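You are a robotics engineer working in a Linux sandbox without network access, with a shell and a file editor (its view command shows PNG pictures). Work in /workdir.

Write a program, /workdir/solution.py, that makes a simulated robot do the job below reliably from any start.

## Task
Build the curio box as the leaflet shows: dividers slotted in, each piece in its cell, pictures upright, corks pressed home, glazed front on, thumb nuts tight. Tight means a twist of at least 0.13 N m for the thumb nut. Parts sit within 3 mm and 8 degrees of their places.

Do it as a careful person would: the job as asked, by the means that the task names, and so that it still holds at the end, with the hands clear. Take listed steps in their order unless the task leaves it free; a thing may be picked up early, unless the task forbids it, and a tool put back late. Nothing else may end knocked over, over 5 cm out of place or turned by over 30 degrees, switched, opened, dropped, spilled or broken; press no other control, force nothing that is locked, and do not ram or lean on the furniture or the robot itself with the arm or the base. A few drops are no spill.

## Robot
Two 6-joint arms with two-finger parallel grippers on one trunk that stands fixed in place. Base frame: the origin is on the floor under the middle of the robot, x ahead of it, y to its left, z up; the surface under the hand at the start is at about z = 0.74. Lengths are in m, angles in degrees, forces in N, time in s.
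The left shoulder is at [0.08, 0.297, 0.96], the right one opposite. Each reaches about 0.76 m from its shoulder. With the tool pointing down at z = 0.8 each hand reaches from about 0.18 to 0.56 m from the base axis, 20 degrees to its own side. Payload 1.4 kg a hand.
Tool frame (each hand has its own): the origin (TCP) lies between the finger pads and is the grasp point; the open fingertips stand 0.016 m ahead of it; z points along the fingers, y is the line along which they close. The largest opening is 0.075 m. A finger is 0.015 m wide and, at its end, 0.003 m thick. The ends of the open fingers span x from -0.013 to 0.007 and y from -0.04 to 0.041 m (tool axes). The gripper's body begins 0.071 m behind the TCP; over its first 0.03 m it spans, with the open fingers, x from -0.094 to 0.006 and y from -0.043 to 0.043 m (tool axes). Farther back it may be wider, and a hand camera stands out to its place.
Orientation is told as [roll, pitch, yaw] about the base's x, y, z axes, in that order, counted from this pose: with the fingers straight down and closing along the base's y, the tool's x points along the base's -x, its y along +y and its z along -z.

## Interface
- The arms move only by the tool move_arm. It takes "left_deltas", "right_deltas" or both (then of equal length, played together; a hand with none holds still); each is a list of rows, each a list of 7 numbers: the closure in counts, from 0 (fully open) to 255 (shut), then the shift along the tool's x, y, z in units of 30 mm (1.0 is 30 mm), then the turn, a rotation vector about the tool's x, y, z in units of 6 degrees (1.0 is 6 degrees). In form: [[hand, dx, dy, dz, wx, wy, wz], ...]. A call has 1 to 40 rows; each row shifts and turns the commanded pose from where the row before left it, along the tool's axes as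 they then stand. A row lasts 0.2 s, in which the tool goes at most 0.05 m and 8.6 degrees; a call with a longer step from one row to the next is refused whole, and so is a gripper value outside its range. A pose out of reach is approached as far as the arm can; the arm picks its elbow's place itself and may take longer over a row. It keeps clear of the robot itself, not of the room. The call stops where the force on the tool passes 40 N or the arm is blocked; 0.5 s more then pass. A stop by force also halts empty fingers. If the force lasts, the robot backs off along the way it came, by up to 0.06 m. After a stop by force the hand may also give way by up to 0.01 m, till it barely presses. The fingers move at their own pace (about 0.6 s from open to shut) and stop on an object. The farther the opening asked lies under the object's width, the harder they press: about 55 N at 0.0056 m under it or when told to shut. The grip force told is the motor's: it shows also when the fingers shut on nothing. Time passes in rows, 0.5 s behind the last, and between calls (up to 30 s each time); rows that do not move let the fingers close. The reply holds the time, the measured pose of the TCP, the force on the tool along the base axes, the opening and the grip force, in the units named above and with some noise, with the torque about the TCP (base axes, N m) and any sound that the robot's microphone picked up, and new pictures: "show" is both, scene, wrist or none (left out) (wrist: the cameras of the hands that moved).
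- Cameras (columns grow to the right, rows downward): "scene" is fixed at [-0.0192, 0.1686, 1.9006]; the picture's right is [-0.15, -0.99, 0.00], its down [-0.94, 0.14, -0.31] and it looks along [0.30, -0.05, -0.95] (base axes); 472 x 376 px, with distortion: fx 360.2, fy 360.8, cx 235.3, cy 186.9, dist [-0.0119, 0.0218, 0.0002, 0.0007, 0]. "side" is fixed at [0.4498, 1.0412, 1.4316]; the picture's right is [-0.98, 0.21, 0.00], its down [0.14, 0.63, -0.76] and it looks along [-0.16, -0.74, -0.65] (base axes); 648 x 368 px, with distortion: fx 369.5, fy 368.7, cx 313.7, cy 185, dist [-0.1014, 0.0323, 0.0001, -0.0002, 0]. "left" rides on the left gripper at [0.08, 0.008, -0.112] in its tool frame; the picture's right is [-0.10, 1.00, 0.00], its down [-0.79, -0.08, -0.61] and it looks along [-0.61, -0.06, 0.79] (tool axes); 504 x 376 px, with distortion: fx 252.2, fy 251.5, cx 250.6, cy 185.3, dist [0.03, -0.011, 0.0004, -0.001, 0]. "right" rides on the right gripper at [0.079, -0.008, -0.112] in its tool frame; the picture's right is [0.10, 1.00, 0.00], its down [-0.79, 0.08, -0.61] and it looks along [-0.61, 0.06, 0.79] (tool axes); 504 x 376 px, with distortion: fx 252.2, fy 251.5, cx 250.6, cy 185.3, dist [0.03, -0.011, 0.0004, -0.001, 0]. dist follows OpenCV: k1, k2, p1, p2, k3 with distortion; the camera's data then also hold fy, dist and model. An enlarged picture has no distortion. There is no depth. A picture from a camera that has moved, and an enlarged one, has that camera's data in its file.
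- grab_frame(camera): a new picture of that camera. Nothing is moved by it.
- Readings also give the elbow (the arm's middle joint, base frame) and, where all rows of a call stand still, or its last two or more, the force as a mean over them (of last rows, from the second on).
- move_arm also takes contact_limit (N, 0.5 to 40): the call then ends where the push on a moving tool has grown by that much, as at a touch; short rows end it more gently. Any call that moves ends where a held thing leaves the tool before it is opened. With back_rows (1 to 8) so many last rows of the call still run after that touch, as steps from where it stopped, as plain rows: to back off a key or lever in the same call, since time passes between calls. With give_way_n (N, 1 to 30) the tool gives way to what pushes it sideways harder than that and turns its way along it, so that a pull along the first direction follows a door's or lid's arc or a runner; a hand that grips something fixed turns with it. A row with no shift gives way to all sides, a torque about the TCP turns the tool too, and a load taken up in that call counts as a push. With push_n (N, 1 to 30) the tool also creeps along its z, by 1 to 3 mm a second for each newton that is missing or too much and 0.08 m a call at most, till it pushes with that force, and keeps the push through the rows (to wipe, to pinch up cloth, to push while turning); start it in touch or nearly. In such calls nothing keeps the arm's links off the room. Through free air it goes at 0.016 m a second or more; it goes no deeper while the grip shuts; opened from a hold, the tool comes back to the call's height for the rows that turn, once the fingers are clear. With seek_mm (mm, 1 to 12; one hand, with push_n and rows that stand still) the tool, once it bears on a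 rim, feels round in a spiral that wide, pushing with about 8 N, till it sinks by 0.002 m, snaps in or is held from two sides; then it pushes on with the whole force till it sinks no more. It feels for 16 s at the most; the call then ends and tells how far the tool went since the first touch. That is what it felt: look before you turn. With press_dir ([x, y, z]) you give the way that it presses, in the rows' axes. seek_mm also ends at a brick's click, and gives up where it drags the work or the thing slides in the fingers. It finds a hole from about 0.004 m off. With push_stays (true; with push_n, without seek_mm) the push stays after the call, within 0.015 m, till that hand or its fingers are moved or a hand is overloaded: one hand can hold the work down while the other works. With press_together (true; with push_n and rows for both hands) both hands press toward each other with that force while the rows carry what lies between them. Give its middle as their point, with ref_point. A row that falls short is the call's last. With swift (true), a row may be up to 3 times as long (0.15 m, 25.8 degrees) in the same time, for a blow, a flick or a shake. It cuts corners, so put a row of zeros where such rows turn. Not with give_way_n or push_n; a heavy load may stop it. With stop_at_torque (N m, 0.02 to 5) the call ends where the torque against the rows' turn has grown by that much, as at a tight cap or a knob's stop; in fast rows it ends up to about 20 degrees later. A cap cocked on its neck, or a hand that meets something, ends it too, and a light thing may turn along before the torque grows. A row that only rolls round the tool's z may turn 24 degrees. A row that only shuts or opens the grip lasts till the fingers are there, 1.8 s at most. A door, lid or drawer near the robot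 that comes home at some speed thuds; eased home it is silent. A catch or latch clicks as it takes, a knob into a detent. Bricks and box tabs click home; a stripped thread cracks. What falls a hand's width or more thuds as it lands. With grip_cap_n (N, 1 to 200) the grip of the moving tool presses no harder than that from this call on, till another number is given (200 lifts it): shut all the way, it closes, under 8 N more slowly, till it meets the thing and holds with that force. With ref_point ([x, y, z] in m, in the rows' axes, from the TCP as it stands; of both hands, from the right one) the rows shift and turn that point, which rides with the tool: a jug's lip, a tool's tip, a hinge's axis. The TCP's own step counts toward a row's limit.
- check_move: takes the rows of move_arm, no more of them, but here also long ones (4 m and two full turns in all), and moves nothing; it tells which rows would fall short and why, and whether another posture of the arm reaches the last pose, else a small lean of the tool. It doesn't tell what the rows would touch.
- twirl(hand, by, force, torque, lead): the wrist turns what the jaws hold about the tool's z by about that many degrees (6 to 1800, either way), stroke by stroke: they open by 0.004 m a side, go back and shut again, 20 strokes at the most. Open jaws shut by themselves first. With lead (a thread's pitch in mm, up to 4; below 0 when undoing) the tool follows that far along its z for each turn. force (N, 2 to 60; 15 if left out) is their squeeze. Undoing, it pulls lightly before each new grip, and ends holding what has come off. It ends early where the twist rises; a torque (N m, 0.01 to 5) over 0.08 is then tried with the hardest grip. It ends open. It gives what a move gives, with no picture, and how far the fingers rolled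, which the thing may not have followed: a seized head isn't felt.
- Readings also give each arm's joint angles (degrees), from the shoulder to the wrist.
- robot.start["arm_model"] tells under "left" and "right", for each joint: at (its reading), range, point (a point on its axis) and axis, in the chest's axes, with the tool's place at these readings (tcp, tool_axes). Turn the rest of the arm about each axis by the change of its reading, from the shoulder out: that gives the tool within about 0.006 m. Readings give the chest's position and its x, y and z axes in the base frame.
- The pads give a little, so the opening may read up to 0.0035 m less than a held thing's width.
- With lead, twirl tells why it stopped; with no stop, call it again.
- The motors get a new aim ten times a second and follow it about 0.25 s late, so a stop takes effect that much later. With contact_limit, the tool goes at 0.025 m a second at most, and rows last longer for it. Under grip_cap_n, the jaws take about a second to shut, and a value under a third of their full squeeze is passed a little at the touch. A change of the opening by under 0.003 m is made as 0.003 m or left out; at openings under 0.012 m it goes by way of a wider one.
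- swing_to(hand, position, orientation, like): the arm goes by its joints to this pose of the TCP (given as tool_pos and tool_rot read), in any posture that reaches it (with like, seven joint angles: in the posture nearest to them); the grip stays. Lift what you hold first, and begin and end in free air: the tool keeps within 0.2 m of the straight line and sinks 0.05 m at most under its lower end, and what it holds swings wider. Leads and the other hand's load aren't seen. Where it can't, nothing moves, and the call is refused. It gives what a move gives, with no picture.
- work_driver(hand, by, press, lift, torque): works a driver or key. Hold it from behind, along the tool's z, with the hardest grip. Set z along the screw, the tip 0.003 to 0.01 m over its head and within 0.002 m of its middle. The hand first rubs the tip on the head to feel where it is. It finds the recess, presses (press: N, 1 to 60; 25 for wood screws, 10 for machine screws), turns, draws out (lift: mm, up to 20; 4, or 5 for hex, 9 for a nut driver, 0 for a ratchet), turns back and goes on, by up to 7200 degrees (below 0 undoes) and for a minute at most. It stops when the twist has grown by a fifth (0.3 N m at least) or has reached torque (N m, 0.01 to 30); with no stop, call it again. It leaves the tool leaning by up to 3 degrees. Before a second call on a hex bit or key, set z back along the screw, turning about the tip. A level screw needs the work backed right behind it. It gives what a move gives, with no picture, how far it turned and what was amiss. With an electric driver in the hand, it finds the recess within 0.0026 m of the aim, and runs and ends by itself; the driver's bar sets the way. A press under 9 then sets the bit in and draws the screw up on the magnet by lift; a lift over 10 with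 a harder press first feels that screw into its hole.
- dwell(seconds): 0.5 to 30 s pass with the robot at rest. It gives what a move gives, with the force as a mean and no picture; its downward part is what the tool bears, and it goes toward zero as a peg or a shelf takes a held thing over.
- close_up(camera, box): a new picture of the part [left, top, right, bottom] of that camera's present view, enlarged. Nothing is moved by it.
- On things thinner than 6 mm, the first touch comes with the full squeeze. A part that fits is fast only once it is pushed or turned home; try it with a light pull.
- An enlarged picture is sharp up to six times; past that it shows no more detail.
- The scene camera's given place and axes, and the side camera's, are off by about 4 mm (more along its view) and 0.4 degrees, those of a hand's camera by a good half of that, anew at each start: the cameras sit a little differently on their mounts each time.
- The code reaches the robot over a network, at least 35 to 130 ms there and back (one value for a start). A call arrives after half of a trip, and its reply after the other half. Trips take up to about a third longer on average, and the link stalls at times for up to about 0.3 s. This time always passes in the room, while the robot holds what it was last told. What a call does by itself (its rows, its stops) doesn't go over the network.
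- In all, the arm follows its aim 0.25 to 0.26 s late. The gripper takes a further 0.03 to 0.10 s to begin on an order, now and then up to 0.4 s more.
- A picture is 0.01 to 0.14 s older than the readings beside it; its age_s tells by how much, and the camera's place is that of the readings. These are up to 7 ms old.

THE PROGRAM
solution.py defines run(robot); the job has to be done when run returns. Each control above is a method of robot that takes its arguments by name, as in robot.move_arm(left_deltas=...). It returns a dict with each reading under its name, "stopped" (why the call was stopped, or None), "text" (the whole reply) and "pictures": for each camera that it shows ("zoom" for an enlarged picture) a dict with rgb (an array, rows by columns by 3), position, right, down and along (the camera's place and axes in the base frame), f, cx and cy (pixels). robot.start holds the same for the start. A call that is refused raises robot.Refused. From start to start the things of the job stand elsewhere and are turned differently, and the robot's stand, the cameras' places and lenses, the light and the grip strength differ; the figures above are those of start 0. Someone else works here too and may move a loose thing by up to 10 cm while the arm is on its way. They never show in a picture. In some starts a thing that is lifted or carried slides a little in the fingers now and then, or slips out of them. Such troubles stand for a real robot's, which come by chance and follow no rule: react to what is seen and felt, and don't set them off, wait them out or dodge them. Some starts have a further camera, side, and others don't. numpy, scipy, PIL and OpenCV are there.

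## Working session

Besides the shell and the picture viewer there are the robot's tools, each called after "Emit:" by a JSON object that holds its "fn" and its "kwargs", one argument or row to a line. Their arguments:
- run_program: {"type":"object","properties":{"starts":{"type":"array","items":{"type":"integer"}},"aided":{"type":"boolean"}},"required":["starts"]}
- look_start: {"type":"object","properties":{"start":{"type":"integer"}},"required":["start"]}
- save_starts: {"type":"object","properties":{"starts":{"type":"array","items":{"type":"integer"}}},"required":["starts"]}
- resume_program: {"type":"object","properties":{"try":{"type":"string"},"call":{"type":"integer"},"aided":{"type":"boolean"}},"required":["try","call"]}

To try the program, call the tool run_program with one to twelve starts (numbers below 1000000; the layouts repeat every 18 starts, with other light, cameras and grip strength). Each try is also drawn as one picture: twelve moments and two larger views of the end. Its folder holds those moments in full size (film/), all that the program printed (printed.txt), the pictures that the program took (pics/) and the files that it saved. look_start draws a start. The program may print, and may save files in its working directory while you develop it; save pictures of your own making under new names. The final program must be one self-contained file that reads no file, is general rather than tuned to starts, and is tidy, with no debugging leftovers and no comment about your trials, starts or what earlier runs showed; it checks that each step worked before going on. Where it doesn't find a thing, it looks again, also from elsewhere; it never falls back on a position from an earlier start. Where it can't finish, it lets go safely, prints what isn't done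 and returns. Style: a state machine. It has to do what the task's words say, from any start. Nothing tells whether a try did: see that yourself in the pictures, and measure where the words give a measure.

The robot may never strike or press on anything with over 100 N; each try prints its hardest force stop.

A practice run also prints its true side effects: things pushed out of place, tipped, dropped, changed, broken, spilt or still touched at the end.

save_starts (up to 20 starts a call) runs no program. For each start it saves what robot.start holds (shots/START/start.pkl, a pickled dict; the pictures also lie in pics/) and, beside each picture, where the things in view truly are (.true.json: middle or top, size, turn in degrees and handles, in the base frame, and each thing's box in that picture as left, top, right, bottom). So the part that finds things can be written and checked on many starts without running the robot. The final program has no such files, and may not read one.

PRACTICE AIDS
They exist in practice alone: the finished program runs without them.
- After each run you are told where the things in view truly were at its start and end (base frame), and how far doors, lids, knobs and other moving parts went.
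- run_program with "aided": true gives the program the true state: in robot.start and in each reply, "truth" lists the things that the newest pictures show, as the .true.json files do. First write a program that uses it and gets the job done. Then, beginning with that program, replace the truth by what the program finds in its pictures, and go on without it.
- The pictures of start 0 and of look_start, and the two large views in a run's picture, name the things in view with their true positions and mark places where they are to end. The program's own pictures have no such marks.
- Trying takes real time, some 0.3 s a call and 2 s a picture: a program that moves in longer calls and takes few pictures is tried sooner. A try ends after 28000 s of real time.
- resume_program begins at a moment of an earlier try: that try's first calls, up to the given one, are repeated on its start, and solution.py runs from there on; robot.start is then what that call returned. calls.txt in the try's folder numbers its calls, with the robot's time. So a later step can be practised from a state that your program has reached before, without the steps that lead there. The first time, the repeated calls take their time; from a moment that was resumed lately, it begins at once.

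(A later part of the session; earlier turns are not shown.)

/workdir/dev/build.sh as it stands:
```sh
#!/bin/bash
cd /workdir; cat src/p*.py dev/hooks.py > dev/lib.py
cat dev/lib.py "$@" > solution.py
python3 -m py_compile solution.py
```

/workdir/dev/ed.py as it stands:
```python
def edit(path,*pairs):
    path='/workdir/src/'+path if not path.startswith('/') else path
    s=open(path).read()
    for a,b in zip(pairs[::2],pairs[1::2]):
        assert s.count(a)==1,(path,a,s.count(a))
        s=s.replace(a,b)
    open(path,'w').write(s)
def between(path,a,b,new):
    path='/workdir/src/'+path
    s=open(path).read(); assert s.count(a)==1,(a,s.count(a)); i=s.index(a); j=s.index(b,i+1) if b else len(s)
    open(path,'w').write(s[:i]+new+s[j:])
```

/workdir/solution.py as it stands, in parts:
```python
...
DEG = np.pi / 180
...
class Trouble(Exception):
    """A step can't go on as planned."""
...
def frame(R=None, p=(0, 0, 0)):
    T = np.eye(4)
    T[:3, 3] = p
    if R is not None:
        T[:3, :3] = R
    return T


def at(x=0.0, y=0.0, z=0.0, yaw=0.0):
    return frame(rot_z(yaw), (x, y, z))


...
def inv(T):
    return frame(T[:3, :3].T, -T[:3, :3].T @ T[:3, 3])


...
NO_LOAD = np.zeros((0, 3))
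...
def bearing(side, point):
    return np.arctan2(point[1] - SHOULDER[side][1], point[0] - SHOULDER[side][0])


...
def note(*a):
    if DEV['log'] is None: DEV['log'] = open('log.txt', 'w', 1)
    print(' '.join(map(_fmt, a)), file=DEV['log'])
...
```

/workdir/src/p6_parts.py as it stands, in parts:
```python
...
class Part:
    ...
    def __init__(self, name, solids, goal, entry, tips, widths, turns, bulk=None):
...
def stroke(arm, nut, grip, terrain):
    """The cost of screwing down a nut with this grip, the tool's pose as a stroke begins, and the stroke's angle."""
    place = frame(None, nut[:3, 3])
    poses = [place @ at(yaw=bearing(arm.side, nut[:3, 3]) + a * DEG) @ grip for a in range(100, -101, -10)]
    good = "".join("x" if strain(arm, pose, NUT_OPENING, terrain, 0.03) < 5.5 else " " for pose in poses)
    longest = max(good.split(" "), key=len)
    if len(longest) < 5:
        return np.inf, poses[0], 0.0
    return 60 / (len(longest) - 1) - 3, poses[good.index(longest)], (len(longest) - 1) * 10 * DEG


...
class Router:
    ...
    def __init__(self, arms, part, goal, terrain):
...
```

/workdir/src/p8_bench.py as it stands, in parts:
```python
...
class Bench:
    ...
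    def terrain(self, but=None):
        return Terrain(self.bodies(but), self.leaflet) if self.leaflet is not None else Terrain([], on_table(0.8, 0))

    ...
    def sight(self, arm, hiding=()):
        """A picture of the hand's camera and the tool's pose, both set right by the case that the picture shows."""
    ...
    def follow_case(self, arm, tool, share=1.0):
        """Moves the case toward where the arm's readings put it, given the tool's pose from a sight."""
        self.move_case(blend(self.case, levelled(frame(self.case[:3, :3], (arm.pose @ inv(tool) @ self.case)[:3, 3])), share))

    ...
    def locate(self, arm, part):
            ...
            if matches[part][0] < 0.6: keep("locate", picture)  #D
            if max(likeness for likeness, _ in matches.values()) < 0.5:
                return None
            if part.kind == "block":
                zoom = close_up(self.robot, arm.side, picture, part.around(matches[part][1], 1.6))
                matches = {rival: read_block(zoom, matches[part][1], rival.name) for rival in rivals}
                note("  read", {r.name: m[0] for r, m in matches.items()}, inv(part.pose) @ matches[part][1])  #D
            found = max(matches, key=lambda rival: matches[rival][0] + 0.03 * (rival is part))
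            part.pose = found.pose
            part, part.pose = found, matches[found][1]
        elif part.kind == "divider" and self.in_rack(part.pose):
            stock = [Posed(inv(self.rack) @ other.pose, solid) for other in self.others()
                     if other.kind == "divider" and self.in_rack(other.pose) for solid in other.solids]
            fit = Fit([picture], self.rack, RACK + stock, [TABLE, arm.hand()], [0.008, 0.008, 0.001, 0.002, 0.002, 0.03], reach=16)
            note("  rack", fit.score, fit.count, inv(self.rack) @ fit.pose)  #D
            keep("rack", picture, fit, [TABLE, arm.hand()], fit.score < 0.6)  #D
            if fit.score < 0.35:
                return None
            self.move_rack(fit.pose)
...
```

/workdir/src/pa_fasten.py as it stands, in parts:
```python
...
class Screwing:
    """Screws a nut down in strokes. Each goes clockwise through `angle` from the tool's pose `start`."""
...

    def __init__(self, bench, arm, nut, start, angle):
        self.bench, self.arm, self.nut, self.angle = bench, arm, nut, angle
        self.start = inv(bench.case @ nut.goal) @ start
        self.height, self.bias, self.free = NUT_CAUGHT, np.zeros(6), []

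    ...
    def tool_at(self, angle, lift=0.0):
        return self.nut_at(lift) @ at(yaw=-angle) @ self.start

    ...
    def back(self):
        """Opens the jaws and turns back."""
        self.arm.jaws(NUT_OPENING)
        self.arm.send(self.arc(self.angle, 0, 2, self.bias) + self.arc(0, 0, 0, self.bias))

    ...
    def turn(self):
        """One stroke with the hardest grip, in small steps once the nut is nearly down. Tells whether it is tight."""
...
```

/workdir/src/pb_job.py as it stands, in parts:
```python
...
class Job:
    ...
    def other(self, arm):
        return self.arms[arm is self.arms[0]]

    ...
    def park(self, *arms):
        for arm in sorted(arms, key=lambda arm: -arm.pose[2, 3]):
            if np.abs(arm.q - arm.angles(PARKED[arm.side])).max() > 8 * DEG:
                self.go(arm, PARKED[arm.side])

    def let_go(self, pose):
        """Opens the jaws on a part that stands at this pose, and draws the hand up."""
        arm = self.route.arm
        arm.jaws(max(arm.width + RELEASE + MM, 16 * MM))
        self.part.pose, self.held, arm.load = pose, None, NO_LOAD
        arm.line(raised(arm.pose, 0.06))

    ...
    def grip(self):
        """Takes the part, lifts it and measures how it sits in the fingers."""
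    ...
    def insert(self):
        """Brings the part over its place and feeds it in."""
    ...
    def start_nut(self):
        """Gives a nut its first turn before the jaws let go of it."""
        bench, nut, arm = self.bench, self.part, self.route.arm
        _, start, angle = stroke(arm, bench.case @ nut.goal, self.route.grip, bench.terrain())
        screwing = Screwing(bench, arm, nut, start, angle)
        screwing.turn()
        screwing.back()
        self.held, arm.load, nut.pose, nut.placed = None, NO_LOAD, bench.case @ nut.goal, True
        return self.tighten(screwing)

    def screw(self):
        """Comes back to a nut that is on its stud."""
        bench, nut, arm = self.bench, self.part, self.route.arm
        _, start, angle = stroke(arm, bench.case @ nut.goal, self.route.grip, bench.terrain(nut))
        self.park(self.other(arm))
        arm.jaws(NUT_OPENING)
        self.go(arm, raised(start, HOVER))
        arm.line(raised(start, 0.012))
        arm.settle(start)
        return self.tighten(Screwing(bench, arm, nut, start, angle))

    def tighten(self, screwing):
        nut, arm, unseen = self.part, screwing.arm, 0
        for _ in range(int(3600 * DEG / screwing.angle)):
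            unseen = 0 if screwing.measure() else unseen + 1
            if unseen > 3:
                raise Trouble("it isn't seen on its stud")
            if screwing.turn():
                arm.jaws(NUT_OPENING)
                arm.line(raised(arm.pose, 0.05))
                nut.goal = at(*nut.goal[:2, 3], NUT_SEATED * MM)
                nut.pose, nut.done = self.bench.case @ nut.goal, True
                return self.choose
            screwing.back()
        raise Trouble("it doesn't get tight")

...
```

```bash
cd /workdir; python3 - <<'EOF'
import sys; sys.path.insert(0,'dev')
from ed import *
edit('p6_parts.py','''    place = frame(None, nut[:3, 3])
    poses = [place @ at(yaw=bearing(arm.side, nut[:3, 3]) + a * DEG) @ grip for a in range(100, -101, -10)]''',
'''    ahead = bearing(arm.side, nut[:3, 3]) + np.arctan2(grip[0, 1], grip[1, 1])
    poses = [at(*nut[:3, 3], ahead + a * DEG) @ grip for a in range(100, -101, -10)]''')
edit('p8_bench.py','''            part.pose = found.pose
            part, part.pose = found, matches[found][1]
''','''            part.pose, found.pose = found.pose, matches[found][1]
            part = found
''')
edit('pb_job.py','''        _, start, angle = stroke(arm, bench.case @ nut.goal, self.route.grip, bench.terrain())
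        screwing = Screwing(bench, arm, nut, start, angle)
        screwing.turn()
        screwing.back()
        self.held, arm.load, nut.pose, nut.placed = None, NO_LOAD, bench.case @ nut.goal, True
''','''        self.held, arm.load, nut.pose, nut.placed = None, NO_LOAD, bench.case @ nut.goal, True
        bench.follow_case(arm, bench.sight(arm)[1])
        screwing = Screwing(bench, arm, nut, self.route.grip)
        screwing.turn()
        screwing.back()
''','''        bench, nut, arm = self.bench, self.part, self.route.arm
        _, start, angle = stroke(arm, bench.case @ nut.goal, self.route.grip, bench.terrain(nut))
        self.park(self.other(arm))''','''        arm = self.route.arm
        screwing = Screwing(self.bench, arm, self.part, self.route.grip)
        start = screwing.tool_at(0)
        self.park(self.other(arm))''','return self.tighten(Screwing(bench, arm, nut, start, angle))','return self.tighten(screwing)',
'''            if unseen > 3:
''','''            if unseen > 3:
                nut.pose, nut.placed = None, False
''')
edit('pa_fasten.py','''    def __init__(self, bench, arm, nut, start, angle):
        self.bench, self.arm, self.nut, self.angle = bench, arm, nut, angle
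        self.start = inv(bench.case @ nut.goal) @ start
''','''    def __init__(self, bench, arm, nut, grip):
        cost, start, self.angle = stroke(arm, nut.pose, grip, bench.terrain(nut))
        note("  stroke", cost, self.angle / DEG, inv(start) @ arm.pose)  #D
        if cost == np.inf:
            raise Trouble("there is no room to turn it")
        self.bench, self.arm, self.nut, self.start = bench, arm, nut, inv(nut.pose) @ start
''')
EOF
cat > dev/names.py <<'EOF'
import symtable,builtins,sys,ast
src=open('/workdir/solution.py').read(); top=symtable.symtable(src,'s','exec'); G={s.get_name() for s in top.get_symbols() if s.is_assigned() or s.is_imported() or s.is_namespace()}|set(dir(builtins))
used=set()
def walk(t):
    for s in t.get_symbols():
        if s.is_referenced(): used.add(s.get_name())
        if s.is_global() and s.is_referenced() and s.get_name() not in G: print('undefined',s.get_name(),'in',t.get_name())
        if t.get_type()=='function' and s.is_local() and not s.is_referenced() and not s.is_parameter() and s.get_name()!='_' and not any(s.get_name() in [x.get_name() for x in c.get_symbols()] for c in t.get_children()): print('unused local',s.get_name(),t.get_name())
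    for c in t.get_children(): walk(c)
walk(top)
print('unused globals',sorted(G-used-set(dir(builtins))))
tree=ast.parse(src); st={n.attr for n in ast.walk(tree) if isinstance(n,ast.Attribute) and isinstance(n.ctx,ast.Store)}|{n.name for n in ast.walk(tree) if isinstance(n,ast.FunctionDef)}|{n.id for n in ast.walk(tree) if isinstance(n,ast.Name) and isinstance(n.ctx,ast.Store)}
ld={n.attr for n in ast.walk(tree) if isinstance(n,ast.Attribute) and isinstance(n.ctx,ast.Load) and not(isinstance(n.value,ast.Name) and n.value.id in('np','cv2','itertools','os','pickle'))}
import numpy as np
print('attrs?',sorted(a for a in ld-st if not any(hasattr(o,a) for o in(np.zeros(1),'',[],{},np.linalg))))
meth={f.name for c in ast.walk(tree) if isinstance(c,ast.ClassDef) for f in c.body if isinstance(f,ast.FunctionDef)}
print('unused methods',sorted(m for m in meth-ld if not m.startswith('__')))
EOF
dev/build.sh; python3 dev/names.py
cat > dev/config.json <<'EOF'
{"until": 900, "all": true, "max": 60, "only": {"11": ["divider"], "10": ["jar","cork"], "6": ["reel","block"], "13": ["front","nut"]}}
EOF
```

```text
unused local centres gravity_torques
unused local weights gravity_torques
unused local outward gravity_torques
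unused local on_top hit
unused local sections finger_models
unused local sign finger_models
unused local last swing
unused local here leaning
unused local cube arm_body
unused local ahead stroke
unused local middle find_large
unused local pose find_large
unused local view disturbed
unused local view locate
unused local zoom locate
unused local bench grip
unused local offset check
unused globals ['run', 'tilt_of']
attrs? ['RUSAGE_SELF', '_asdict', '_replace', 'as_rotvec', 'equations', 'format_exc', 'from_matrix', 'getrusage', 'grab_frame', 'group', 'lru_cache', 'move_arm', 'process_time', 'query', 'ru_maxrss']
unused methods []
```

Emit:
{"fn": "run_program", "kwargs": {
  "starts": [11,10,6,13],
  "aided": true
}}

```text
start 11: the program ran to its end; ended at 508 s after 543 calls; force stops 0; side effects: curio cross is still touched; picture: runs/033_start11/film.png
truly, at the start (base frame, m): black curio case middle [0.384, 0.129, 0.769], turned -91.0 degrees; long divider middle [0.561, -0.233, 0.762], turned -89.0 degrees; short divider middle [0.526, -0.154, 0.762], turned -89.0 degrees; short divider middle [0.528, -0.314, 0.762], turned -89.0 degrees; short divider middle [0.493, -0.234, 0.762], turned -89.0 degrees; red pigment jar middle [0.263, 0.266, 0.751], turned -52.0 degrees; blue pigment jar middle [0.397, -0.352, 0.751], turned 60.0 degrees; green pigment jar middle [0.384, -0.082, 0.751], turned -3.0 degrees; red cotton reel middle [0.301, -0.177, 0.755], turned -61.0 degrees; black cotton reel middle [0.423, -0.294, 0.755], turned 72.0 degrees; fish picture block middle [0.435, -0.056, 0.753], turned -177.0 degrees; bee picture block middle [0.328, -0.247, 0.753], turned 150.0 degrees; watch picture block middle [0.266, 0.019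, 0.753], turned -80.0 degrees; glazed front middle [0.318, 0.461, 0.753], turned -84.0 degrees; cork stopper middle [0.249, 0.17, 0.748], turned 129.0 degrees; cork stopper middle [0.383, -0.163, 0.748], turned -6.0 degrees
truly, at the end (base frame, m): black curio case middle [0.385, 0.129, 0.769], turned -91.0 degrees; long divider middle [0.385, 0.13, 0.764], turned -91.0 degrees; short divider middle [0.197, 0.531, 0.975], turned 85.0 degrees; short divider middle [0.543, 0.137, 0.781], turned -11.0 degrees; short divider middle [0.461, 0.118, 0.803], turned -11.0 degrees; red pigment jar middle [0.263, 0.266, 0.751], turned -52.0 degrees; blue pigment jar middle [0.397, -0.352, 0.751], turned 60.0 degrees; green pigment jar middle [0.384, -0.082, 0.751], turned -3.0 degrees; red cotton reel middle [0.301, -0.177, 0.755], turned -61.0 degrees; black cotton reel middle [0.423, -0.294, 0.755], turned 72.0 degrees; fish picture block middle [0.435, -0.056, 0.753], turned -177.0 degrees; bee picture block middle [0.328, -0.247, 0.753], turned 150.0 degrees; watch picture block middle [0.266, 0.019, 0.753], turned -80.0 degrees; glazed front middle [0.318, 0.461, 0.753], turned -84.0 degrees; cork stopper middle [0.249, 0.17, 0.748], turned 129.0 degrees; cork stopper middle [0.383, -0.163, 0.748], turned -6.0 degrees
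short divider: the hand's camera doesn't show the case where it was
short divider: it doesn't go in
short divider: it doesn't go in
short divider: it doesn't go in
short divider: it doesn't go in
short divider: it doesn't go in
short divider: the hand's camera doesn't show the case where it was
short divider: the hand's camera doesn't show the case where it was
short divider: the hand's camera doesn't show the case where it was
Not done: short divider, short divider, short divider

start 10: the program ran to its end; ended at 394 s after 359 calls; force stops 0; side effects: none; picture: runs/033_start10/film.png
truly, at the start (base frame, m): black curio case middle [0.37, 0.099, 0.769], turned -90.0 degrees; long divider middle [0.551, -0.245, 0.762], turned -90.0 degrees; short divider middle [0.517, -0.165, 0.762], turned -90.0 degrees; short divider middle [0.517, -0.325, 0.762], turned -90.0 degrees; short divider middle [0.483, -0.245, 0.762], turned -90.0 degrees; red pigment jar middle [0.319, -0.108, 0.751], turned -110.0 degrees; blue pigment jar middle [0.608, -0.168, 0.751], turned 140.0 degrees; green pigment jar middle [0.379, -0.076, 0.751], turned 79.0 degrees; red cotton reel middle [0.238, -0.337, 0.755], turned 163.0 degrees; black cotton reel middle [0.628, -0.252, 0.755], turned -171.0 degrees; fish picture block middle [0.283, -0.431, 0.753], turned -95.0 degrees; bee picture block middle [0.363, -0.267, 0.753], turned -24.0 degrees; watch picture block middle [0.298, -0.271, 0.753], turned -77.0 degrees; glazed front middle [0.304, 0.406, 0.753], turned -93.0 degrees; cork stopper middle [0.254, 0.134, 0.748], turned -153.0 degrees; cork stopper middle [0.403, -0.121, 0.748], turned 175.0 degrees
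truly, at the end (base frame, m): black curio case middle [0.37, 0.099, 0.769], turned -90.0 degrees; long divider middle [0.551, -0.245, 0.762], turned -90.0 degrees; short divider middle [0.517, -0.165, 0.762], turned -90.0 degrees; short divider middle [0.517, -0.325, 0.762], turned -90.0 degrees; short divider middle [0.483, -0.245, 0.762], turned -90.0 degrees; red pigment jar middle [0.338, 0.132, 0.758], turned -66.0 degrees; blue pigment jar middle [0.403, 0.195, 0.758], turned 168.0 degrees; green pigment jar middle [0.402, 0.003, 0.758], turned 154.0 degrees; red cotton reel middle [0.238, -0.337, 0.755], turned 163.0 degrees; black cotton reel middle [0.628, -0.252, 0.755], turned -171.0 degrees; fish picture block middle [0.283, -0.431, 0.753], turned -95.0 degrees; bee picture block middle [0.363, -0.267, 0.753], turned -24.0 degrees; watch picture block middle [0.298, -0.271, 0.753], turned -77.0 degrees; glazed front middle [0.304, 0.406, 0.753], turned -93.0 degrees; cork stopper middle [0.338, 0.132, 0.772], turned 163.0 degrees; cork stopper middle [0.402, 0.003, 0.772], turned -173.0 degrees
The curio box is built.

start 6: the program ran to its end; ended at 325 s after 373 calls; force stops 1, the hardest at 40 N; side effects: none; picture: runs/033_start6/film.png
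truly, at the start (base frame, m): black curio case middle [0.343, 0.214, 0.769], turned -85.0 degrees; long divider middle [0.501, -0.095, 0.762], turned -90.0 degrees; short divider middle [0.467, -0.015, 0.762], turned -90.0 degrees; short divider middle [0.467, -0.175, 0.762], turned -90.0 degrees; short divider middle [0.433, -0.095, 0.762], turned -90.0 degrees; red pigment jar middle [0.377, 0.028, 0.751], turned 142.0 degrees; blue pigment jar middle [0.327, -0.203, 0.751], turned 104.0 degrees; green pigment jar middle [0.327, -0.024, 0.751], turned 175.0 degrees; red cotton reel middle [0.241, -0.226, 0.755], turned -54.0 degrees; black cotton reel middle [0.279, -0.134, 0.755], turned -147.0 degrees; fish picture block middle [0.595, -0.055, 0.753], turned -6.0 degrees; bee picture block middle [0.224, -0.14, 0.753], turned -173.0 degrees; watch picture block middle [0.26, -0.014, 0.753], turned 81.0 degrees; glazed front middle [0.266, 0.565, 0.753], turned -92.0 degrees; cork stopper middle [0.224, 0.138, 0.748], turned 109.0 degrees; cork stopper middle [0.244, 0.035, 0.748], turned 34.0 degrees
truly, at the end (base frame, m): black curio case middle [0.343, 0.214, 0.769], turned -85.0 degrees; long divider middle [0.501, -0.095, 0.762], turned -90.0 degrees; short divider middle [0.467, -0.015, 0.762], turned -90.0 degrees; short divider middle [0.467, -0.175, 0.762], turned -90.0 degrees; short divider middle [0.433, -0.095, 0.762], turned -90.0 degrees; red pigment jar middle [0.377, 0.028, 0.751], turned 142.0 degrees; blue pigment jar middle [0.327, -0.203, 0.751], turned 104.0 degrees; green pigment jar middle [0.327, -0.024, 0.751], turned 175.0 degrees; red cotton reel middle [0.378, 0.184, 0.761], turned 32.0 degrees; black cotton reel middle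 [0.319, 0.116, 0.761], turned -98.0 degrees; fish picture block middle [0.595, -0.055, 0.753], turned -6.0 degrees; watch picture block middle [0.304, 0.307, 0.759], turned -85.0 degrees; glazed front middle [0.266, 0.565, 0.753], turned -92.0 degrees; cork stopper middle [0.224, 0.138, 0.748], turned 109.0 degrees; cork stopper middle [0.244, 0.035, 0.748], turned 34.0 degrees; cork stopper middle [0.378, -0.159, 0.748], turned -9.0 degrees
watch block: the left arm stopped: stopped in row 1 (left hand): the force on the tool passed its limit at 40 N (the readings are from after the stop); the commanded pose is now the measured one
bee block: the jaws haven't shut on it
bee block: the jaws haven't shut on it
bee block: it is out of reach
bee block: it is out of reach
bee block: it is out of reach
bee block: it is out of reach
bee block: it is out of reach
bee block: it is out of reach
Not done: bee block, fish block

start 13: the program ran to its end; ended at 917 s after 813 calls; force stops 0; side effects: curio nut is still touched; picture: runs/033_start13/film.png
truly, at the start (base frame, m): black curio case middle [0.356, 0.094, 0.769], turned 89.0 degrees; long divider middle [0.469, -0.264, 0.762], turned -91.0 degrees; short divider middle [0.437, -0.183, 0.762], turned -91.0 degrees; short divider middle [0.433, -0.343, 0.762], turned -91.0 degrees; short divider middle [0.401, -0.262, 0.762], turned -91.0 degrees; red pigment jar middle [0.227, -0.252, 0.751], turned -71.0 degrees; blue pigment jar middle [0.193, 0.077, 0.751], turned 59.0 degrees; green pigment jar middle [0.195, -0.312, 0.751], turned -144.0 degrees; red cotton reel middle [0.296, -0.207, 0.755], turned -125.0 degrees; black cotton reel middle [0.539, -0.253, 0.755], turned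 -1.0 degrees; fish picture block middle [0.326, -0.109, 0.753], turned 56.0 degrees; bee picture block middle [0.278, -0.329, 0.753], turned -49.0 degrees; watch picture block middle [0.579, -0.169, 0.753], turned 68.0 degrees; glazed front middle [0.267, 0.403, 0.753], turned -93.0 degrees; cork stopper middle [0.233, -0.049, 0.748], turned -78.0 degrees; cork stopper middle [0.224, -0.097, 0.748], turned 15.0 degrees
truly, at the end (base frame, m): black curio case middle [0.353, 0.094, 0.769], turned 92.0 degrees; long divider middle [0.469, -0.264, 0.762], turned -91.0 degrees; short divider middle [0.437, -0.183, 0.762], turned -91.0 degrees; short divider middle [0.433, -0.343, 0.762], turned -91.0 degrees; short divider middle [0.401, -0.262, 0.762], turned -91.0 degrees; red pigment jar middle [0.227, -0.252, 0.751], turned -71.0 degrees; blue pigment jar middle [0.193, 0.077, 0.751], turned 59.0 degrees; green pigment jar middle [0.195, -0.312, 0.751], turned -144.0 degrees; red cotton reel middle [0.296, -0.207, 0.755], turned -125.0 degrees; black cotton reel middle [0.539, -0.253, 0.755], turned -1.0 degrees; fish picture block middle [0.326, -0.109, 0.753], turned 56.0 degrees; bee picture block middle [0.278, -0.329, 0.753], turned -49.0 degrees; watch picture block middle [0.579, -0.169, 0.753], turned 68.0 degrees; glazed front middle [0.353, 0.094, 0.796], turned 92.0 degrees; cork stopper middle [0.233, -0.049, 0.748], turned -78.0 degrees; cork stopper middle [0.224, -0.097, 0.748], turned 15.0 degrees
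thumb nut: the jaws have missed the nut
thumb nut: the jaws have missed the nut
thumb nut: the jaws have missed the nut
thumb nut: the jaws have missed the nut
```

```bash
cd /workdir; cut -c1-220 runs/033_start10/log.txt | grep -v "^  fingers" | head -190
```

```text
== survey long divider call 0 t 0 cpu 0 mem 104
find_case 0.81 0.69 [4.1 -0.0 -15.6 | 0.0 0.0 -0.3] [4.1 -0.0 -15.6 | 0.0 0.0 -0.3]
assign 15 () [0.8 0.8 0.9]
== calibrate long divider call 16 t 7 cpu 3 mem 241
  view 0 0.89 685 [-0.2 -17.4 2.5 | 0.7 0.3 -1.9]
  view 1 0.85 493 [1.1 -0.1 1.2 | 0.7 0.1 -0.1]
  view 2 0.84 447 [1.6 0.2 -1.1 | 0.3 -0.1 -0.2]
  view 3 0.79 717 [0.0 -0.5 -1.2 | 0.1 0.0 0.1]
  view 4 0.81 723 [0.9 0.8 -0.0 | -0.2 -0.1 0.1]
  view 5 0.85 841 [0.7 0.0 0.7 | 0.1 -0.4 -0.1]
  view 6 0.91 626 [-0.9 0.3 -0.2 | 0.1 -0.0 -0.1]
  view 0 0.86 601 [10.7 5.0 -7.2 | 0.6 -0.7 4.6]
  view 1 0.82 603 [0.3 -2.1 0.3 | -0.2 -0.2 0.0]
  view 2 0.89 534 [1.3 0.9 2.0 | -0.2 -0.2 -0.1]
  view 3 0.91 545 [1.4 2.1 -1.5 | 0.1 -0.1 -0.1]
  view 4 0.93 752 [-0.8 0.1 -0.4 | -0.0 0.1 0.2]
  view 5 0.80 694 [0.3 -0.4 -0.2 | 0.1 -0.1 -0.0]
  view 6 0.81 620 [-1.3 0.3 1.7 | 0.0 -0.0 -0.2]
calibrated [10.8 -3.7 0.0 | 0.0 0.0 0.5] [8.7 3.4 8.5 -11.7 -2.0 30.8 0.3 0.7 10.4 -0.6 -0.5 2.9 5.3 -7.9 0.8 1.8 1.4 0.0 1.5 1.3] [-0.9 -2.9 5.8 9.2 -13.5 -74.4 0.4 0.7 8.9 7.2 5.2 -0.2 -6.0 -8.3 -0.7 -0.4 4.3 1.2 3.7 2
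== choose long divider call 45 t 66 cpu 7 mem 241
  route [610.8 -161.5] (3.38 right False 40.00 -7.07 0.00)
== approach blue jar call 46 t 66 cpu 7 mem 241
  locate blue jar {blue jar: 0.85, red jar: 0.02, green jar: 0.19} [1.5 -3.0 0.0 | 0.0 0.0 0.0]
  hover 0.94 54 [-3.1 0.6 0.5 | -0.0 -0.0 0.0]
  close 0.73 172 [0.3 0.2 -0.4 | -0.1 0.0 0.0]
== grip blue jar call 50 t 72 cpu 8 mem 241
  at grip [0.3 0.2 1.1 | -0.2 -0.1 0.0] [-0.8 -0.4 0.7]
  shut 26.20 [0.4 -0.0 1.2 | -0.2 -0.1 0.0] [-0.1 0.1 -0.3]
    kept k/0058_close
  held 0.08 132 [-2.1 -0.7 -2.0 | -0.1 0.0 0.1] ideal [-2.5 -0.7 -3.2 | -0.1 0.1 0.1]
  held 0.87 136 [0.1 0.4 -0.4 | 0.3 -0.0 -0.2] ideal [-0.3 0.4 -1.6 | 0.3 0.1 -0.2]
== insert blue jar call 61 t 81 cpu 8 mem 241
  over [0.1 -1.4 0.3 | 0.2 0.1 -0.0] (0.94 224)
  in hand 0.77 [-0.0 -0.0 -0.0 | -0.0 -0.0 0.0]
  look [0.7 4.2 67.3 | 0.4 -0.1 0.5] (0.95 224) [1.7 3.8 0.6]
  look [2.2 -1.5 11.2 | 0.3 -0.0 -0.2] (0.86 281) [0.2 0.7 0.8]
  look [1.0 1.3 9.8 | -0.0 -0.3 0.1] (0.88 293) [1.7 3.4 -1.2]
  look [-1.4 -1.1 6.5 | -0.2 0.2 -0.0] (0.86 282) [-3.2 -6.0 0.9]
  look [0.6 -0.4 8.4 | 0.1 -0.1 -0.1] (0.88 285) [3.9 5.5 -0.5]
  look [-0.0 -0.4 7.5 | 0.1 0.1 0.1] (0.88 285) [0.7 0.4 0.5]
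  look [-0.2 0.0 0.1 | 0.1 0.1 0.1] (0.84 269) [-1.6 -6.5 2.1]
  look [1.0 0.7 0.2 | -0.2 -0.5 0.0] (0.85 273) [-2.2 -3.3 3.5]
== check blue jar call 83 t 105 cpu 8 mem 241
  offset 0.97 159 [-0.9 0.6 1.0 | 0.0 0.0 -0.0] (0.79 268)
  true ([-97.0 33.0 18.0] tilt 0 yaw -101.00 (0.75 0.77) case [3.9 0.2 0.0 | 0.0 0.0 -0.3])
== choose blue jar call 85 t 105 cpu 9 mem 241
  route [320.8 -104.2] (2.22 left False 10.00 -0.96 0.00)
== approach red jar call 86 t 105 cpu 9 mem 241
  locate red jar {red jar: 0.96, green jar: -0.01} [-0.0 -1.5 0.0 | 0.0 0.0 0.0]
  hover 0.66 56 [-0.3 0.5 0.1 | -0.0 0.0 -0.0]
  close 0.74 184 [0.2 -0.0 0.1 | -0.1 0.1 0.0]
== grip red jar call 91 t 121 cpu 9 mem 241
  at grip [0.0 -0.2 1.0 | -0.1 0.1 -0.2] [-1.8 0.8 0.3]
  shut 26.20 [-0.0 -0.0 1.2 | -0.1 0.1 -0.2] [-0.7 0.9 0.2]
  held 0.89 133 [0.1 0.2 -0.5 | 0.2 -0.2 -0.0] ideal [0.1 0.2 -1.6 | 0.2 -0.3 -0.0]
  held 0.76 131 [0.0 0.2 0.2 | 0.0 -0.0 -0.0] ideal [0.1 0.5 -1.4 | 0.2 -0.3 -0.0]
== insert red jar call 103 t 131 cpu 9 mem 241
  over [-0.1 0.5 -0.3 | 0.1 -0.1 -0.1] (0.94 648)
  in hand 0.79 [-0.0 -0.2 -0.2 | -0.0 -0.1 0.0]
  look [-1.1 0.2 63.7 | 0.7 0.3 -0.3] (0.94 648) [3.9 -3.3 -0.1]
  look [-1.8 -0.5 9.2 | 0.0 -0.2 0.1] (0.89 497) [0.7 0.2 0.3]
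  look [0.6 -0.6 8.7 | 0.1 -0.0 0.2] (0.88 503) [-1.7 0.4 1.7]
  look [0.8 -0.9 7.1 | -0.1 0.0 -0.2] (0.90 495) [-1.0 0.3 0.9]
  look [-0.3 -1.1 8.4 | -0.3 -0.1 0.1] (0.89 505) [-2.6 1.2 1.5]
  look [-0.6 0.4 8.4 | 0.2 0.0 -0.2] (0.88 501) [-3.4 1.7 0.4]
  look [0.3 -1.2 8.7 | -0.2 0.2 -0.1] (0.89 505) [1.1 -0.8 0.9]
  look [-0.5 -0.4 6.9 | -0.2 -0.1 -0.1] (0.89 492) [-1.1 0.2 0.1]
  look [1.2 0.4 7.9 | 0.0 -0.1 0.2] (0.89 506) [0.3 -0.4 0.6]
  look [1.2 0.3 -0.1 | 0.0 -0.1 0.2] (0.88 469) [-0.2 0.3 1.9]
  look [1.2 0.1 -0.2 | -0.0 -0.0 0.3] (0.90 468) [-0.5 -0.1 4.9]
== check red jar call 131 t 161 cpu 11 mem 241
  offset 0.83 172 [-1.2 0.5 0.1 | -0.2 0.1 -0.0] (0.90 667)
  true ([-33.0 -32.0 18.0] tilt 0 yaw 25.00 (0.75 0.77) case [3.9 0.2 0.0 | 0.0 0.0 -0.3])
== choose red jar call 133 t 161 cpu 11 mem 241
  route [380.5 -72.1] (2.89 left False 20.00 -0.97 0.00)
== approach green jar call 134 t 161 cpu 11 mem 241
  locate green jar {green jar: 0.79} [-3.0 -3.0 0.0 | 0.0 0.0 0.0]
  hover 0.56 57 [1.4 1.8 0.1 | -0.0 0.0 -0.0]
  close 0.79 170 [0.4 0.1 -0.0 | -0.0 0.1 0.0]
== grip green jar call 138 t 165 cpu 12 mem 241
  at grip [-0.2 0.7 0.2 | -0.1 -0.1 0.0] [-1.1 2.0 -1.1]
  shut 26.50 [-2.6 0.8 -0.2 | 0.0 -0.2 0.0] [-0.2 -0.5 -0.1]
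  held 0.65 138 [0.2 0.2 -0.5 | -0.0 -0.0 0.0] ideal [2.8 0.2 -0.3 | -0.0 0.2 0.0]
  held 0.91 138 [-0.1 -0.0 0.4 | 0.1 -0.1 -0.0] ideal [2.7 0.2 0.1 | 0.1 0.0 -0.0]
== insert green jar call 150 t 174 cpu 12 mem 241
  over [-1.0 0.3 -0.4 | -0.0 -0.2 -0.2] (0.88 351)
  in hand 0.86 [-0.0 0.0 -0.1 | -0.0 -0.1 0.0]
  look [-1.1 2.7 60.6 | 0.6 -0.1 -0.5] (0.87 351) [3.2 -2.0 -0.5]
  look [-3.4 -2.1 9.6 | -0.4 0.1 0.1] (0.84 291) [-0.3 0.3 0.8]
  look [1.1 0.3 8.0 | 0.1 -0.1 -0.2] (0.84 295) [-0.4 0.6 0.8]
  look [0.2 0.8 7.5 | -0.3 0.3 0.2] (0.85 296) [-2.3 2.1 1.8]
  look [1.1 0.4 8.7 | 0.0 -0.3 -0.2] (0.86 297) [-0.5 0.2 1.0]
  look [-0.3 0.8 9.0 | 0.1 -0.2 -0.1] (0.83 296) [0.1 -1.0 0.4]
  look [-0.0 0.2 7.7 | 0.1 -0.0 0.3] (0.84 294) [0.3 1.0 0.6]
  look [0.0 0.2 0.3 | 0.1 -0.0 0.3] (0.87 295) [0.2 -0.9 -0.7]
  look [-0.1 -0.2 -0.1 | 0.1 0.2 0.1] (0.88 293) [-1.8 1.1 3.7]
== check green jar call 174 t 200 cpu 12 mem 241
  offset 0.80 158 [0.7 -0.1 0.3 | 0.1 -0.1 0.0] (0.79 340)
  true ([96.0 31.0 18.0] tilt 0 yaw -116.00 (0.75 0.77) case [3.9 0.2 0.0 | 0.0 0.0 -0.3])
== choose green jar call 176 t 200 cpu 13 mem 241
  route [404.9 -115.4] (2.70 left False 20.00 -2.66 0.00)
  route [254.0 136.7] (2.84 left False 10.00 -0.00 0.00)
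  route [236.1 -190.5] (2.53 left False 20.00 0.00 0.00)
== approach cork call 177 t 200 cpu 13 mem 241
  locate cork {cork: 0.92} [-3.0 -3.0 0.0 | 0.0 0.0 0.0]
  hover 0.78 65 [0.0 -0.5 -0.1 | 0.0 -0.0 -0.0]
  close 0.90 80 [-0.4 0.6 0.5 | -0.0 -0.0 0.0]
== grip cork call 181 t 205 cpu 14 mem 241
  at grip [-0.7 0.1 -0.4 | 0.1 -0.1 0.1] [0.7 -0.5 1.5]
  shut 21.80 [0.3 0.3 1.7 | 0.1 -0.0 0.0] [1.3 -3.2 -1.1]
  held 0.70 54 [-0.3 -0.3 -1.1 | 0.0 -0.0 -0.0] ideal [-0.7 -0.3 -2.8 | 0.0 -0.0 -0.0]
  held 0.69 51 [-0.0 0.5 0.1 | 0.1 -0.0 -0.0] ideal [-0.7 0.2 -2.8 | 0.2 -0.1 -0.1]
== insert cork call 190 t 212 cpu 14 mem 241
  over [-0.0 -0.7 -0.1 | -0.1 -0.1 0.2] (0.89 471)
  in hand 0.75 [0.5 -0.9 -0.5 | -0.0 0.4 0.0]
  look [-0.9 -1.7 60.8 | 0.4 0.1 -0.0] (0.89 467) [4.6 -1.2 0.4]
  look [-1.9 -1.6 7.8 | -0.2 -0.0 0.3] (0.86 444) [0.2 -1.1 0.9]
  look [0.8 -0.3 6.3 | 0.2 -0.0 -0.2] (0.88 445) [0.6 -0.8 0.9]
  look [-0.1 -1.1 7.8 | -0.1 0.1 -0.1] (0.88 450) [-1.3 -1.3 0.5]
  look [0.7 1.0 7.3 | -0.4 0.2 0.0] (0.88 443) [-0.4 -0.5 0.6]
  look [-0.7 -0.9 5.7 | 0.0 -0.0 0.1] (0.88 445) [0.2 -0.3 1.3]
  look [-0.3 0.5 7.0 | -0.2 -0.0 -0.2] (0.88 455) [-3.7 1.0 0.2]
  look [-0.5 1.3 5.9 | 0.3 -0.1 0.0] (0.89 447) [-0.6 -0.7 0.5]
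  look [-0.2 -0.7 6.7 | -0.1 0.0 0.1] (0.88 448) [0.3 -0.4 -1.0]
  look [-0.1 -0.2 -1.3 | -0.1 0.0 0.1] (0.86 443) [-0.4 -0.9 3.6]
  look [0.1 -1.0 -1.4 | -0.5 0.1 0.2] (0.87 441) [-1.8 0.6 3.3]
== check cork call 218 t 243 cpu 15 mem 241
  offset 0.94 83 [0.0 1.1 -2.0 | 0.0 -0.0 -0.0] (0.85 479)
  true ([-35.0 -116.0 8.0] tilt 0 yaw -63.00 (0.74 0.76) case [3.9 0.2 0.0 | 0.0 0.0 -0.3])
== choose cork call 220 t 243 cpu 15 mem 241
== press cork call 220 t 243 cpu 15 mem 241
  press with 3.96 left 15.00 [-16.9 27.0 114.5 23.3 0.6 -1.8]
  press 8 [1.3 1.0 0.1] 40.76 [0.6 0.7 10.0] (0.88 464) ([-35.0 -116.0 8.0] tilt 0 yaw -63.00 (0.74 0.76) case [3.9 0.2 0.0 | 0.0 0.0 -0.3])
    SOUND 232 heard: snap
  pressed [-2.0 0.2 26.2]
  press 6 [1.4 1.0 1.1] 39.79 [-0.9 0.2 8.6] (0.87 474) ([-35.0 -116.0 8.0] tilt 0 yaw -63.00 (0.74 0.76) case [3.9 0.2 0.0 | 0.0 0.0 -0.3])
== choose cork call 235 t 260 cpu 16 mem 241
  route [254.0 136.7] (2.08 right False 20.00 -0.97 0.00)
  route [404.9 -115.4] (2.19 right False 20.00 -3.26 0.00)
== approach cork call 236 t 260 cpu 16 mem 241
  locate cork {cork: 0.80} [-0.0 -1.5 0.0 | 0.0 0.0 0.0]
  hover 0.71 65 [-0.1 0.5 -0.0 | 0.0 -0.0 -0.0]
  close 0.86 83 [0.0 1.5 -1.9 | -0.0 0.0 -0.0]
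== grip cork call 241 t 272 cpu 16 mem 241
  at grip [-1.2 0.1 -0.9 | -0.2 -0.0 -0.3] [2.0 5.1 -0.4]
  shut 21.40 [0.9 0.2 0.7 | 0.0 -0.2 0.1] [-0.2 2.1 0.1]
  held 0.75 48 [-0.1 0.3 -1.6 | -0.0 -0.0 0.0] ideal [-0.9 0.3 -2.3 | -0.0 0.2 0.0]
  held 0.71 48 [-0.0 -0.0 0.2 | -0.0 -0.0 0.0] ideal [-1.0 0.3 -2.1 | -0.0 0.2 0.0]
== insert cork call 252 t 281 cpu 16 mem 241
  over [-0.0 -0.9 0.3 | 0.1 0.1 0.1] (0.87 463)
  in hand 0.69 [0.1 0.0 -0.5 | 0.0 0.3 -0.0]
  look [-3.7 0.6 67.3 | 0.4 0.4 0.6] (0.87 463) [-3.0 -5.5 -0.5]
  look [1.5 2.6 10.2 | 0.4 0.2 -0.2] (0.84 417) [2.5 3.9 0.1]
  look [-0.6 0.3 8.5 | 0.2 -0.0 0.1] (0.86 410) [-0.6 -0.4 1.0]
  look [-0.2 -1.7 5.6 | -0.2 0.2 -0.1] (0.86 411) [-0.1 0.2 1.4]
  look [1.3 -0.6 6.7 | -0.1 -0.1 -0.0] (0.85 419) [-3.2 -6.1 1.2]
  look [-0.1 -0.6 6.6 | -0.0 -0.0 0.2] (0.85 412) [-3.0 -3.6 1.3]
  look [-0.6 0.9 6.5 | -0.3 -0.0 0.1] (0.85 417) [3.0 5.2 -0.6]
  look [-0.5 -0.0 8.2 | 0.2 -0.1 -0.0] (0.86 410) [-0.6 -2.5 0.8]
  look [-0.1 -1.6 5.5 | -0.2 -0.0 -0.2] (0.86 413) [-4.2 -6.6 -0.4]
  look [-0.2 -1.6 3.2 | -0.2 -0.1 -0.2] (0.85 406) [1.8 3.8 3.1]
  look [-0.8 0.2 -1.4 | -0.0 -0.3 -0.1] (0.90 405) [-0.4 -0.9 0.7]
  look [-0.9 0.6 -1.5 | 0.2 -0.3 -0.1] (0.90 404) [-1.5 0.0 1.6]
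== check cork call 282 t 313 cpu 18 mem 241
  offset 0.89 82 [-1.1 -0.4 -1.8 | 0.2 0.2 0.0] (0.91 480)
  true ([-33.0 -32.0 33.0] tilt 0 yaw -107.00 (0.77 0.78) case [3.9 0.2 0.0 | 0.0 0.0 -0.3])
== choose cork call 284 t 313 cpu 18 mem 241
== press cork call 284 t 313 cpu 18 mem 241
  press with 4.35 right 15.00 [57.9 57.6 59.0 47.0 0.3 4.8]
  press 8 [0.4 -1.1 0.9] 40.21 [-1.0 -1.6 8.7] (0.83 387) ([-33.0 -32.0 33.0] tilt 1 yaw -107.00 (0.76 0.78) case [3.9 0.2 0.0 | 0.0 0.0 -0.3])
    SOUND 296 heard: snap
  pressed [0.0 -0.5 26.0]
  press 6 [0.7 -1.2 1.9] 39.21 [1.1 0.5 6.7] (0.87 384) ([-33.0 -32.0 31.0] tilt 0 yaw -107.00 (0.76 0.78) case [3.9 0.2 0.0 | 0.0 0.0 -0.3])
== choose cork call 299 t 331 cpu 18 mem 241
  route [404.9 -115.4] (2.17 right False 20.00 -3.26 0.00)
== approach cork call 300 t 331 cpu 19 mem 241
  locate cork {cork: 0.96} [-1.5 -1.5 0.0 | 0.0 0.0 0.0]
  hover 0.94 64 [0.7 0.3 -0.2 | -0.0 0.0 -0.0]
  close 0.94 80 [-0.2 1.3 -0.6 | 0.0 -0.0 -0.0]
== grip cork call 304 t 335 cpu 19 mem 241
  at grip [0.5 -0.1 1.1 | -0.0 0.1 0.1] [-0.7 1.3 0.3]
  shut 21.40 [0.3 0.5 1.5 | -0.3 -0.1 -0.0] [0.1 -0.1 0.6]
  held 0.78 49 [0.2 0.3 0.0 | -0.1 -0.0 0.0] ideal [-0.0 0.3 -1.4 | -0.1 0.1 0.0]
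  held 0.65 49 [-0.1 0.1 0.0 | -0.0 -0.0 0.0] ideal [-0.1 0.4 -1.4 | -0.1 0.0 0.0]
== insert cork call 313 t 342 cpu 19 mem 241
  over [0.1 0.9 -1.3 | -0.1 0.1 -0.2] (0.79 668)
  in hand 0.82 [-0.1 0.0 0.8 | 0.1 -1.1 -0.0]
  look [3.0 3.1 66.4 | 0.2 -0.3 -0.3] (0.79 668) [3.2 3.7 -0.1]
  look [2.6 0.7 10.6 | 0.1 -0.2 -0.2] (0.79 594) [-0.5 0.5 0.9]
  look [0.8 -1.3 6.6 | 0.1 -0.1 -0.2] (0.76 576) [0.6 -0.6 0.6]
```

```bash
cd /workdir; cut -c1-200 runs/033_start11/log.txt | grep -v "^  fingers\|^  view" | head -130
```

```text
== survey long divider call 0 t 0 cpu 0 mem 104
find_case 0.85 0.84 [-2.2 0.8 1.5 | -0.0 0.0 -0.3] [-2.2 0.8 1.5 | -0.0 0.0 -0.3]
assign 15 () [0.6 0.8 0.9]
== calibrate long divider call 13 t 6 cpu 3 mem 234
calibrated [-0.2 -2.7 0.0 | 0.0 0.0 0.4] [0.2 -3.8 7.3 17.7 -10.5 15.4 0.2 0.7 8.4 1.7 -1.0 0.9 3.3 -1.4 1.7 1.5 1.5 -1.5 2.3 1.4] [-0.6 -1.2 5.9 22.3 -14.6 -49.6 0.4 0.4 7.9 3.1 0.9 0.7 -13.8 -11.2 0
== choose long divider call 42 t 62 cpu 7 mem 234
  route [557.3 -231.2] (3.51 right False 30.00 5.50 0.00)
== approach long divider call 43 t 62 cpu 8 mem 234
  rack 0.83 288 [0.5 0.7 2.4 | -0.0 -0.0 -0.2]
  hover 0.88 84 [-0.2 0.0 0.0 | 0.0 -0.0 0.1]
== grip long divider call 46 t 68 cpu 8 mem 234
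  at grip [-0.2 -0.2 -0.6 | -0.1 -0.0 0.0] [-8.2 1.3 0.6]
  shut 2.10 [0.6 -0.4 0.6 | 0.1 -0.0 -0.1] [-1.6 0.1 0.9]
== insert long divider call 52 t 74 cpu 8 mem 234
  over [0.5 -0.7 -0.2 | 0.1 0.0 0.2] (0.85 517)
helper 30 0.89
  large 0.75 319 [-0.1 0.1 -0.3 | -0.2 0.3 0.0]
    kept k/0059_large
  look [0.1 -2.4 74.7 | -0.4 -0.6 0.5] (0.83 581) [0.2 -0.4 0.3]
  large 0.90 322 [0.5 -0.1 -0.3 | -0.3 0.0 0.2]
  look [0.8 2.8 46.4 | -0.1 1.7 -0.1] (0.84 521) [0.5 -0.6 0.5]
  large 0.89 322 [-0.0 -0.1 -0.0 | 0.2 0.0 0.0]
  look [-1.7 0.2 43.0 | 0.6 1.5 0.0] (0.82 492) [-1.3 -1.5 0.3]
  large 0.95 321 [0.2 0.0 -0.0 | -0.1 0.0 0.0]
  look [-1.7 0.2 35.5 | 0.6 1.5 0.0] (0.81 445) [-0.4 -1.0 1.3]
  large 0.92 318 [-0.2 -0.1 -0.0 | 0.0 0.0 0.0]
  look [-0.1 -0.1 29.4 | 0.3 0.3 -0.0] (0.80 441) [-4.2 -5.4 0.2]
  large 0.95 307 [0.5 0.1 0.2 | 0.1 0.0 -0.0]
  look [-0.4 -0.2 17.5 | 0.4 0.1 -0.0] (0.81 377) [0.4 -0.7 0.6]
  large 0.97 291 [-0.2 -0.0 -0.3 | 0.0 0.1 -0.0]
  look [-0.7 0.1 6.1 | 0.3 0.0 -0.0] (0.79 349) [0.5 -0.7 0.9]
  large 0.97 216 [0.1 0.0 -0.2 | 0.2 0.1 -0.1]
  look [-0.6 0.2 0.5 | 0.7 -0.0 -0.1] (0.79 388) [-0.6 -0.5 3.6]
  large 0.97 215 [-0.0 0.0 -0.0 | -0.0 0.0 -0.0]
  look [-0.6 0.2 0.5 | 0.6 -0.1 -0.0] (0.78 387) [-3.5 -5.2 7.1]
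== check long divider call 94 t 103 cpu 11 mem 234
  offset 0.85 88 [-0.0 0.2 0.1 | -0.0 0.2 0.2] (0.86 567)
  true ([-1.0 1.0 24.0] tilt 0 yaw 0.00 (0.75 0.78) case [1.6 4.9 0.0 | 0.0 0.0 -0.1])
== choose long divider call 95 t 103 cpu 11 mem 234
  route [522.3 -152.5] (6.09 left False 30.00 -38.00 24.00)
  route [525.7 -312.4] (7.51 right False 40.00 -23.32 -0.00)
  route [490.0 -233.2] (6.75 right False 48.00 24.42 0.00)
== approach short divider call 96 t 103 cpu 13 mem 234
  rack 0.73 256 [-0.2 0.2 -0.5 | 0.0 -0.0 0.1]
  hover 0.96 54 [0.0 -0.1 0.1 | 0.0 0.0 -0.1]
== grip short divider call 100 t 116 cpu 13 mem 234
  at grip [0.5 0.1 1.1 | 0.1 0.1 0.2] [0.8 -0.3 0.1]
  shut 2.10 [-1.7 -3.5 -4.0 | 1.4 0.0 -0.6] [-4.7 4.7 4.3]
== insert short divider call 108 t 126 cpu 13 mem 234
  over [-0.3 2.3 0.5 | -0.4 0.2 -0.1] (0.57 715)
helper 42 0.90
  large 0.80 171 [-0.5 0.2 0.2 | 0.5 -0.7 0.1]
    kept k/0115_large
  look [-0.1 -21.9 80.4 | -3.8 -0.5 -3.7] (0.45 520) [-2.9 0.4 0.2]
    kept k/0119_sight
  large 0.67 175 [-0.4 -0.0 -0.4 | -0.1 1.2 -0.1]
  look [2.7 -3.4 53.1 | -0.2 -2.6 -0.1] (0.31 445) [-1.4 0.2 9.9]
    kept k/0123_sight
  large 0.32 171 [0.1 -0.1 -0.6 | -0.1 0.1 -0.0]
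    kept k/0124_large
  look [10.6 -4.6 53.5 | -0.9 -6.4 -0.3] (0.30 443) [-5.1 1.3 15.6]
    kept k/0127_sight
TROUBLE short divider the hand's camera doesn't show the case where it was
== recover short divider call 127 t 146 cpu 15 mem 234
== insert short divider call 129 t 153 cpu 16 mem 234
  over [0.2 0.5 0.5 | -0.0 0.3 0.1] (0.58 695)
helper 38 0.90
  large 0.87 130 [-2.3 0.0 -0.5 | 0.2 7.3 0.1]
    kept k/0136_large
  look [-3.6 -1.9 74.7 | -0.3 6.8 -0.3] (0.64 714) [-1.4 -0.3 1.0]
    kept k/0140_sight
  large 0.73 112 [-0.9 -0.0 -0.2 | -0.2 2.4 -0.0]
  look [4.3 -3.0 52.2 | -0.1 -1.8 0.0] (0.44 690) [-3.0 0.9 8.7]
    kept k/0144_sight
  large 0.39 99 [0.5 -0.0 0.2 | -0.1 -0.5 -0.0]
    kept k/0145_large
  look [13.7 -4.7 56.2 | -0.8 -8.4 0.1] (0.45 703) [-3.9 0.0 10.5]
    kept k/0148_sight
  large 0.39 100 [0.3 -0.1 -0.2 | -0.1 -0.4 -0.0]
    kept k/0149_large
  look [12.7 -4.5 54.5 | -1.5 -6.6 0.7] (0.44 697) [-4.7 0.5 14.1]
    kept k/0152_sight
  large 0.39 102 [0.5 -0.0 0.2 | -0.2 0.2 -0.0]
    kept k/0153_large
  look [11.2 -4.1 53.6 | -0.8 -5.6 0.0] (0.44 698) [-7.2 1.2 17.4]
  large 0.39 101 [-0.1 -0.1 0.0 | -0.1 0.5 -0.0]
    kept k/0157_large
  look [11.6 -4.3 53.6 | -1.1 -5.6 0.3] (0.46 695) [-7.8 2.2 21.0]
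    kept k/0160_sight
  large 0.48 102 [-0.3 -0.1 0.4 | -0.1 0.4 -0.0]
    kept k/0161_large
  look [12.4 -4.2 53.1 | -1.1 -5.1 0.4] (0.42 696) [0.6 -0.2 3.2]
    kept k/0164_sight
  large 0.44 114 [0.2 -0.1 0.2 | -0.0 0.7 -0.0]
    kept k/0165_large
  look [7.3 -3.1 52.9 | -0.8 -3.4 0.3] (0.43 694) [1.2 0.0 2.6]
    kept k/0168_sight
  large 0.51 108 [0.1 0.0 0.7 | -0.0 0.5 -0.1]
  look [-4.0 -1.1 53.0 | -0.0 -1.3 0.1] (0.43 671) [0.7 -1.1 3.3]
    kept k/0172_sight
  large 0.49 107 [0.2 -0.0 0.2 | -0.0 -0.2 -0.0]
    kept k/0173_large
  look [-4.0 -1.1 52.8 | 0.0 -1.5 0.2] (0.45 662) [0.0 -0.4 3.9]
    kept k/0176_sight
  large 0.44 107 [0.1 -0.0 0.1 | -0.0 0.0 -0.0]
    kept k/0177_large
  look [-4.5 -1.1 52.8 | -0.0 -1.3 0.3] (0.42 667) [0.7 -0.1 2.5]
    kept k/0180_sight
  large 0.44 107 [0.2 0.0 -0.1 | -0.1 -0.3 -0.0]
    kept k/0181_large
  look [-5.5 -0.8 53.0 | 0.3 -1.6 0.3] (0.44 661) [0.5 -1.0 3.1]
  large 0.46 107 [-0.0 -0.0 0.2 | -0.1 0.0 -0.0]
    kept k/0185_large
  look [-5.1 -0.7 52.9 | 0.5 -1.2 0.2] (0.45 667) [2.0 -0.9 2.3]
TROUBLE short divider it doesn't go in
== recover short divider call 185 t 196 cpu 24 mem 234
== insert short divider call 189 t 205 cpu 24 mem 234
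  over [0.0 1.2 1.1 | -0.2 0.3 0.0] (0.48 489)
helper 38 0.90
  large 0.94 82 [-1.7 0.2 -1.7 | 0.0 4.5 0.0]
    kept k/0196_large
  look [8.5 -8.1 120.5 | -0.8 3.7 0.6] (0.64 709) [-0.8 -0.2 2.2]
  large 0.96 134 [0.5 -0.1 0.3 | 0.2 -0.1 0.0]
  look [12.5 -9.5 87.3 | -1.1 -3.9 0.8] (0.65 708) [-1.1 -0.3 0.1]
    kept k/0204_sight
  large 0.74 104 [-0.5 0.0 -0.3 | 0.1 0.1 0.0]
  look [-5.3 3.5 54.5 | -0.3 -3.7 0.2] (0.45 658) [-1.9 0.8 7.5]
  large 0.50 112 [-0.0 0.1 -0.0 | -0.1 0.1 0.0]
  look [5.6 -1.2 55.3 | -0.3 -5.3 0.1] (0.46 681) [-7.4 1.6 10.3]
    kept k/0212_sight
```

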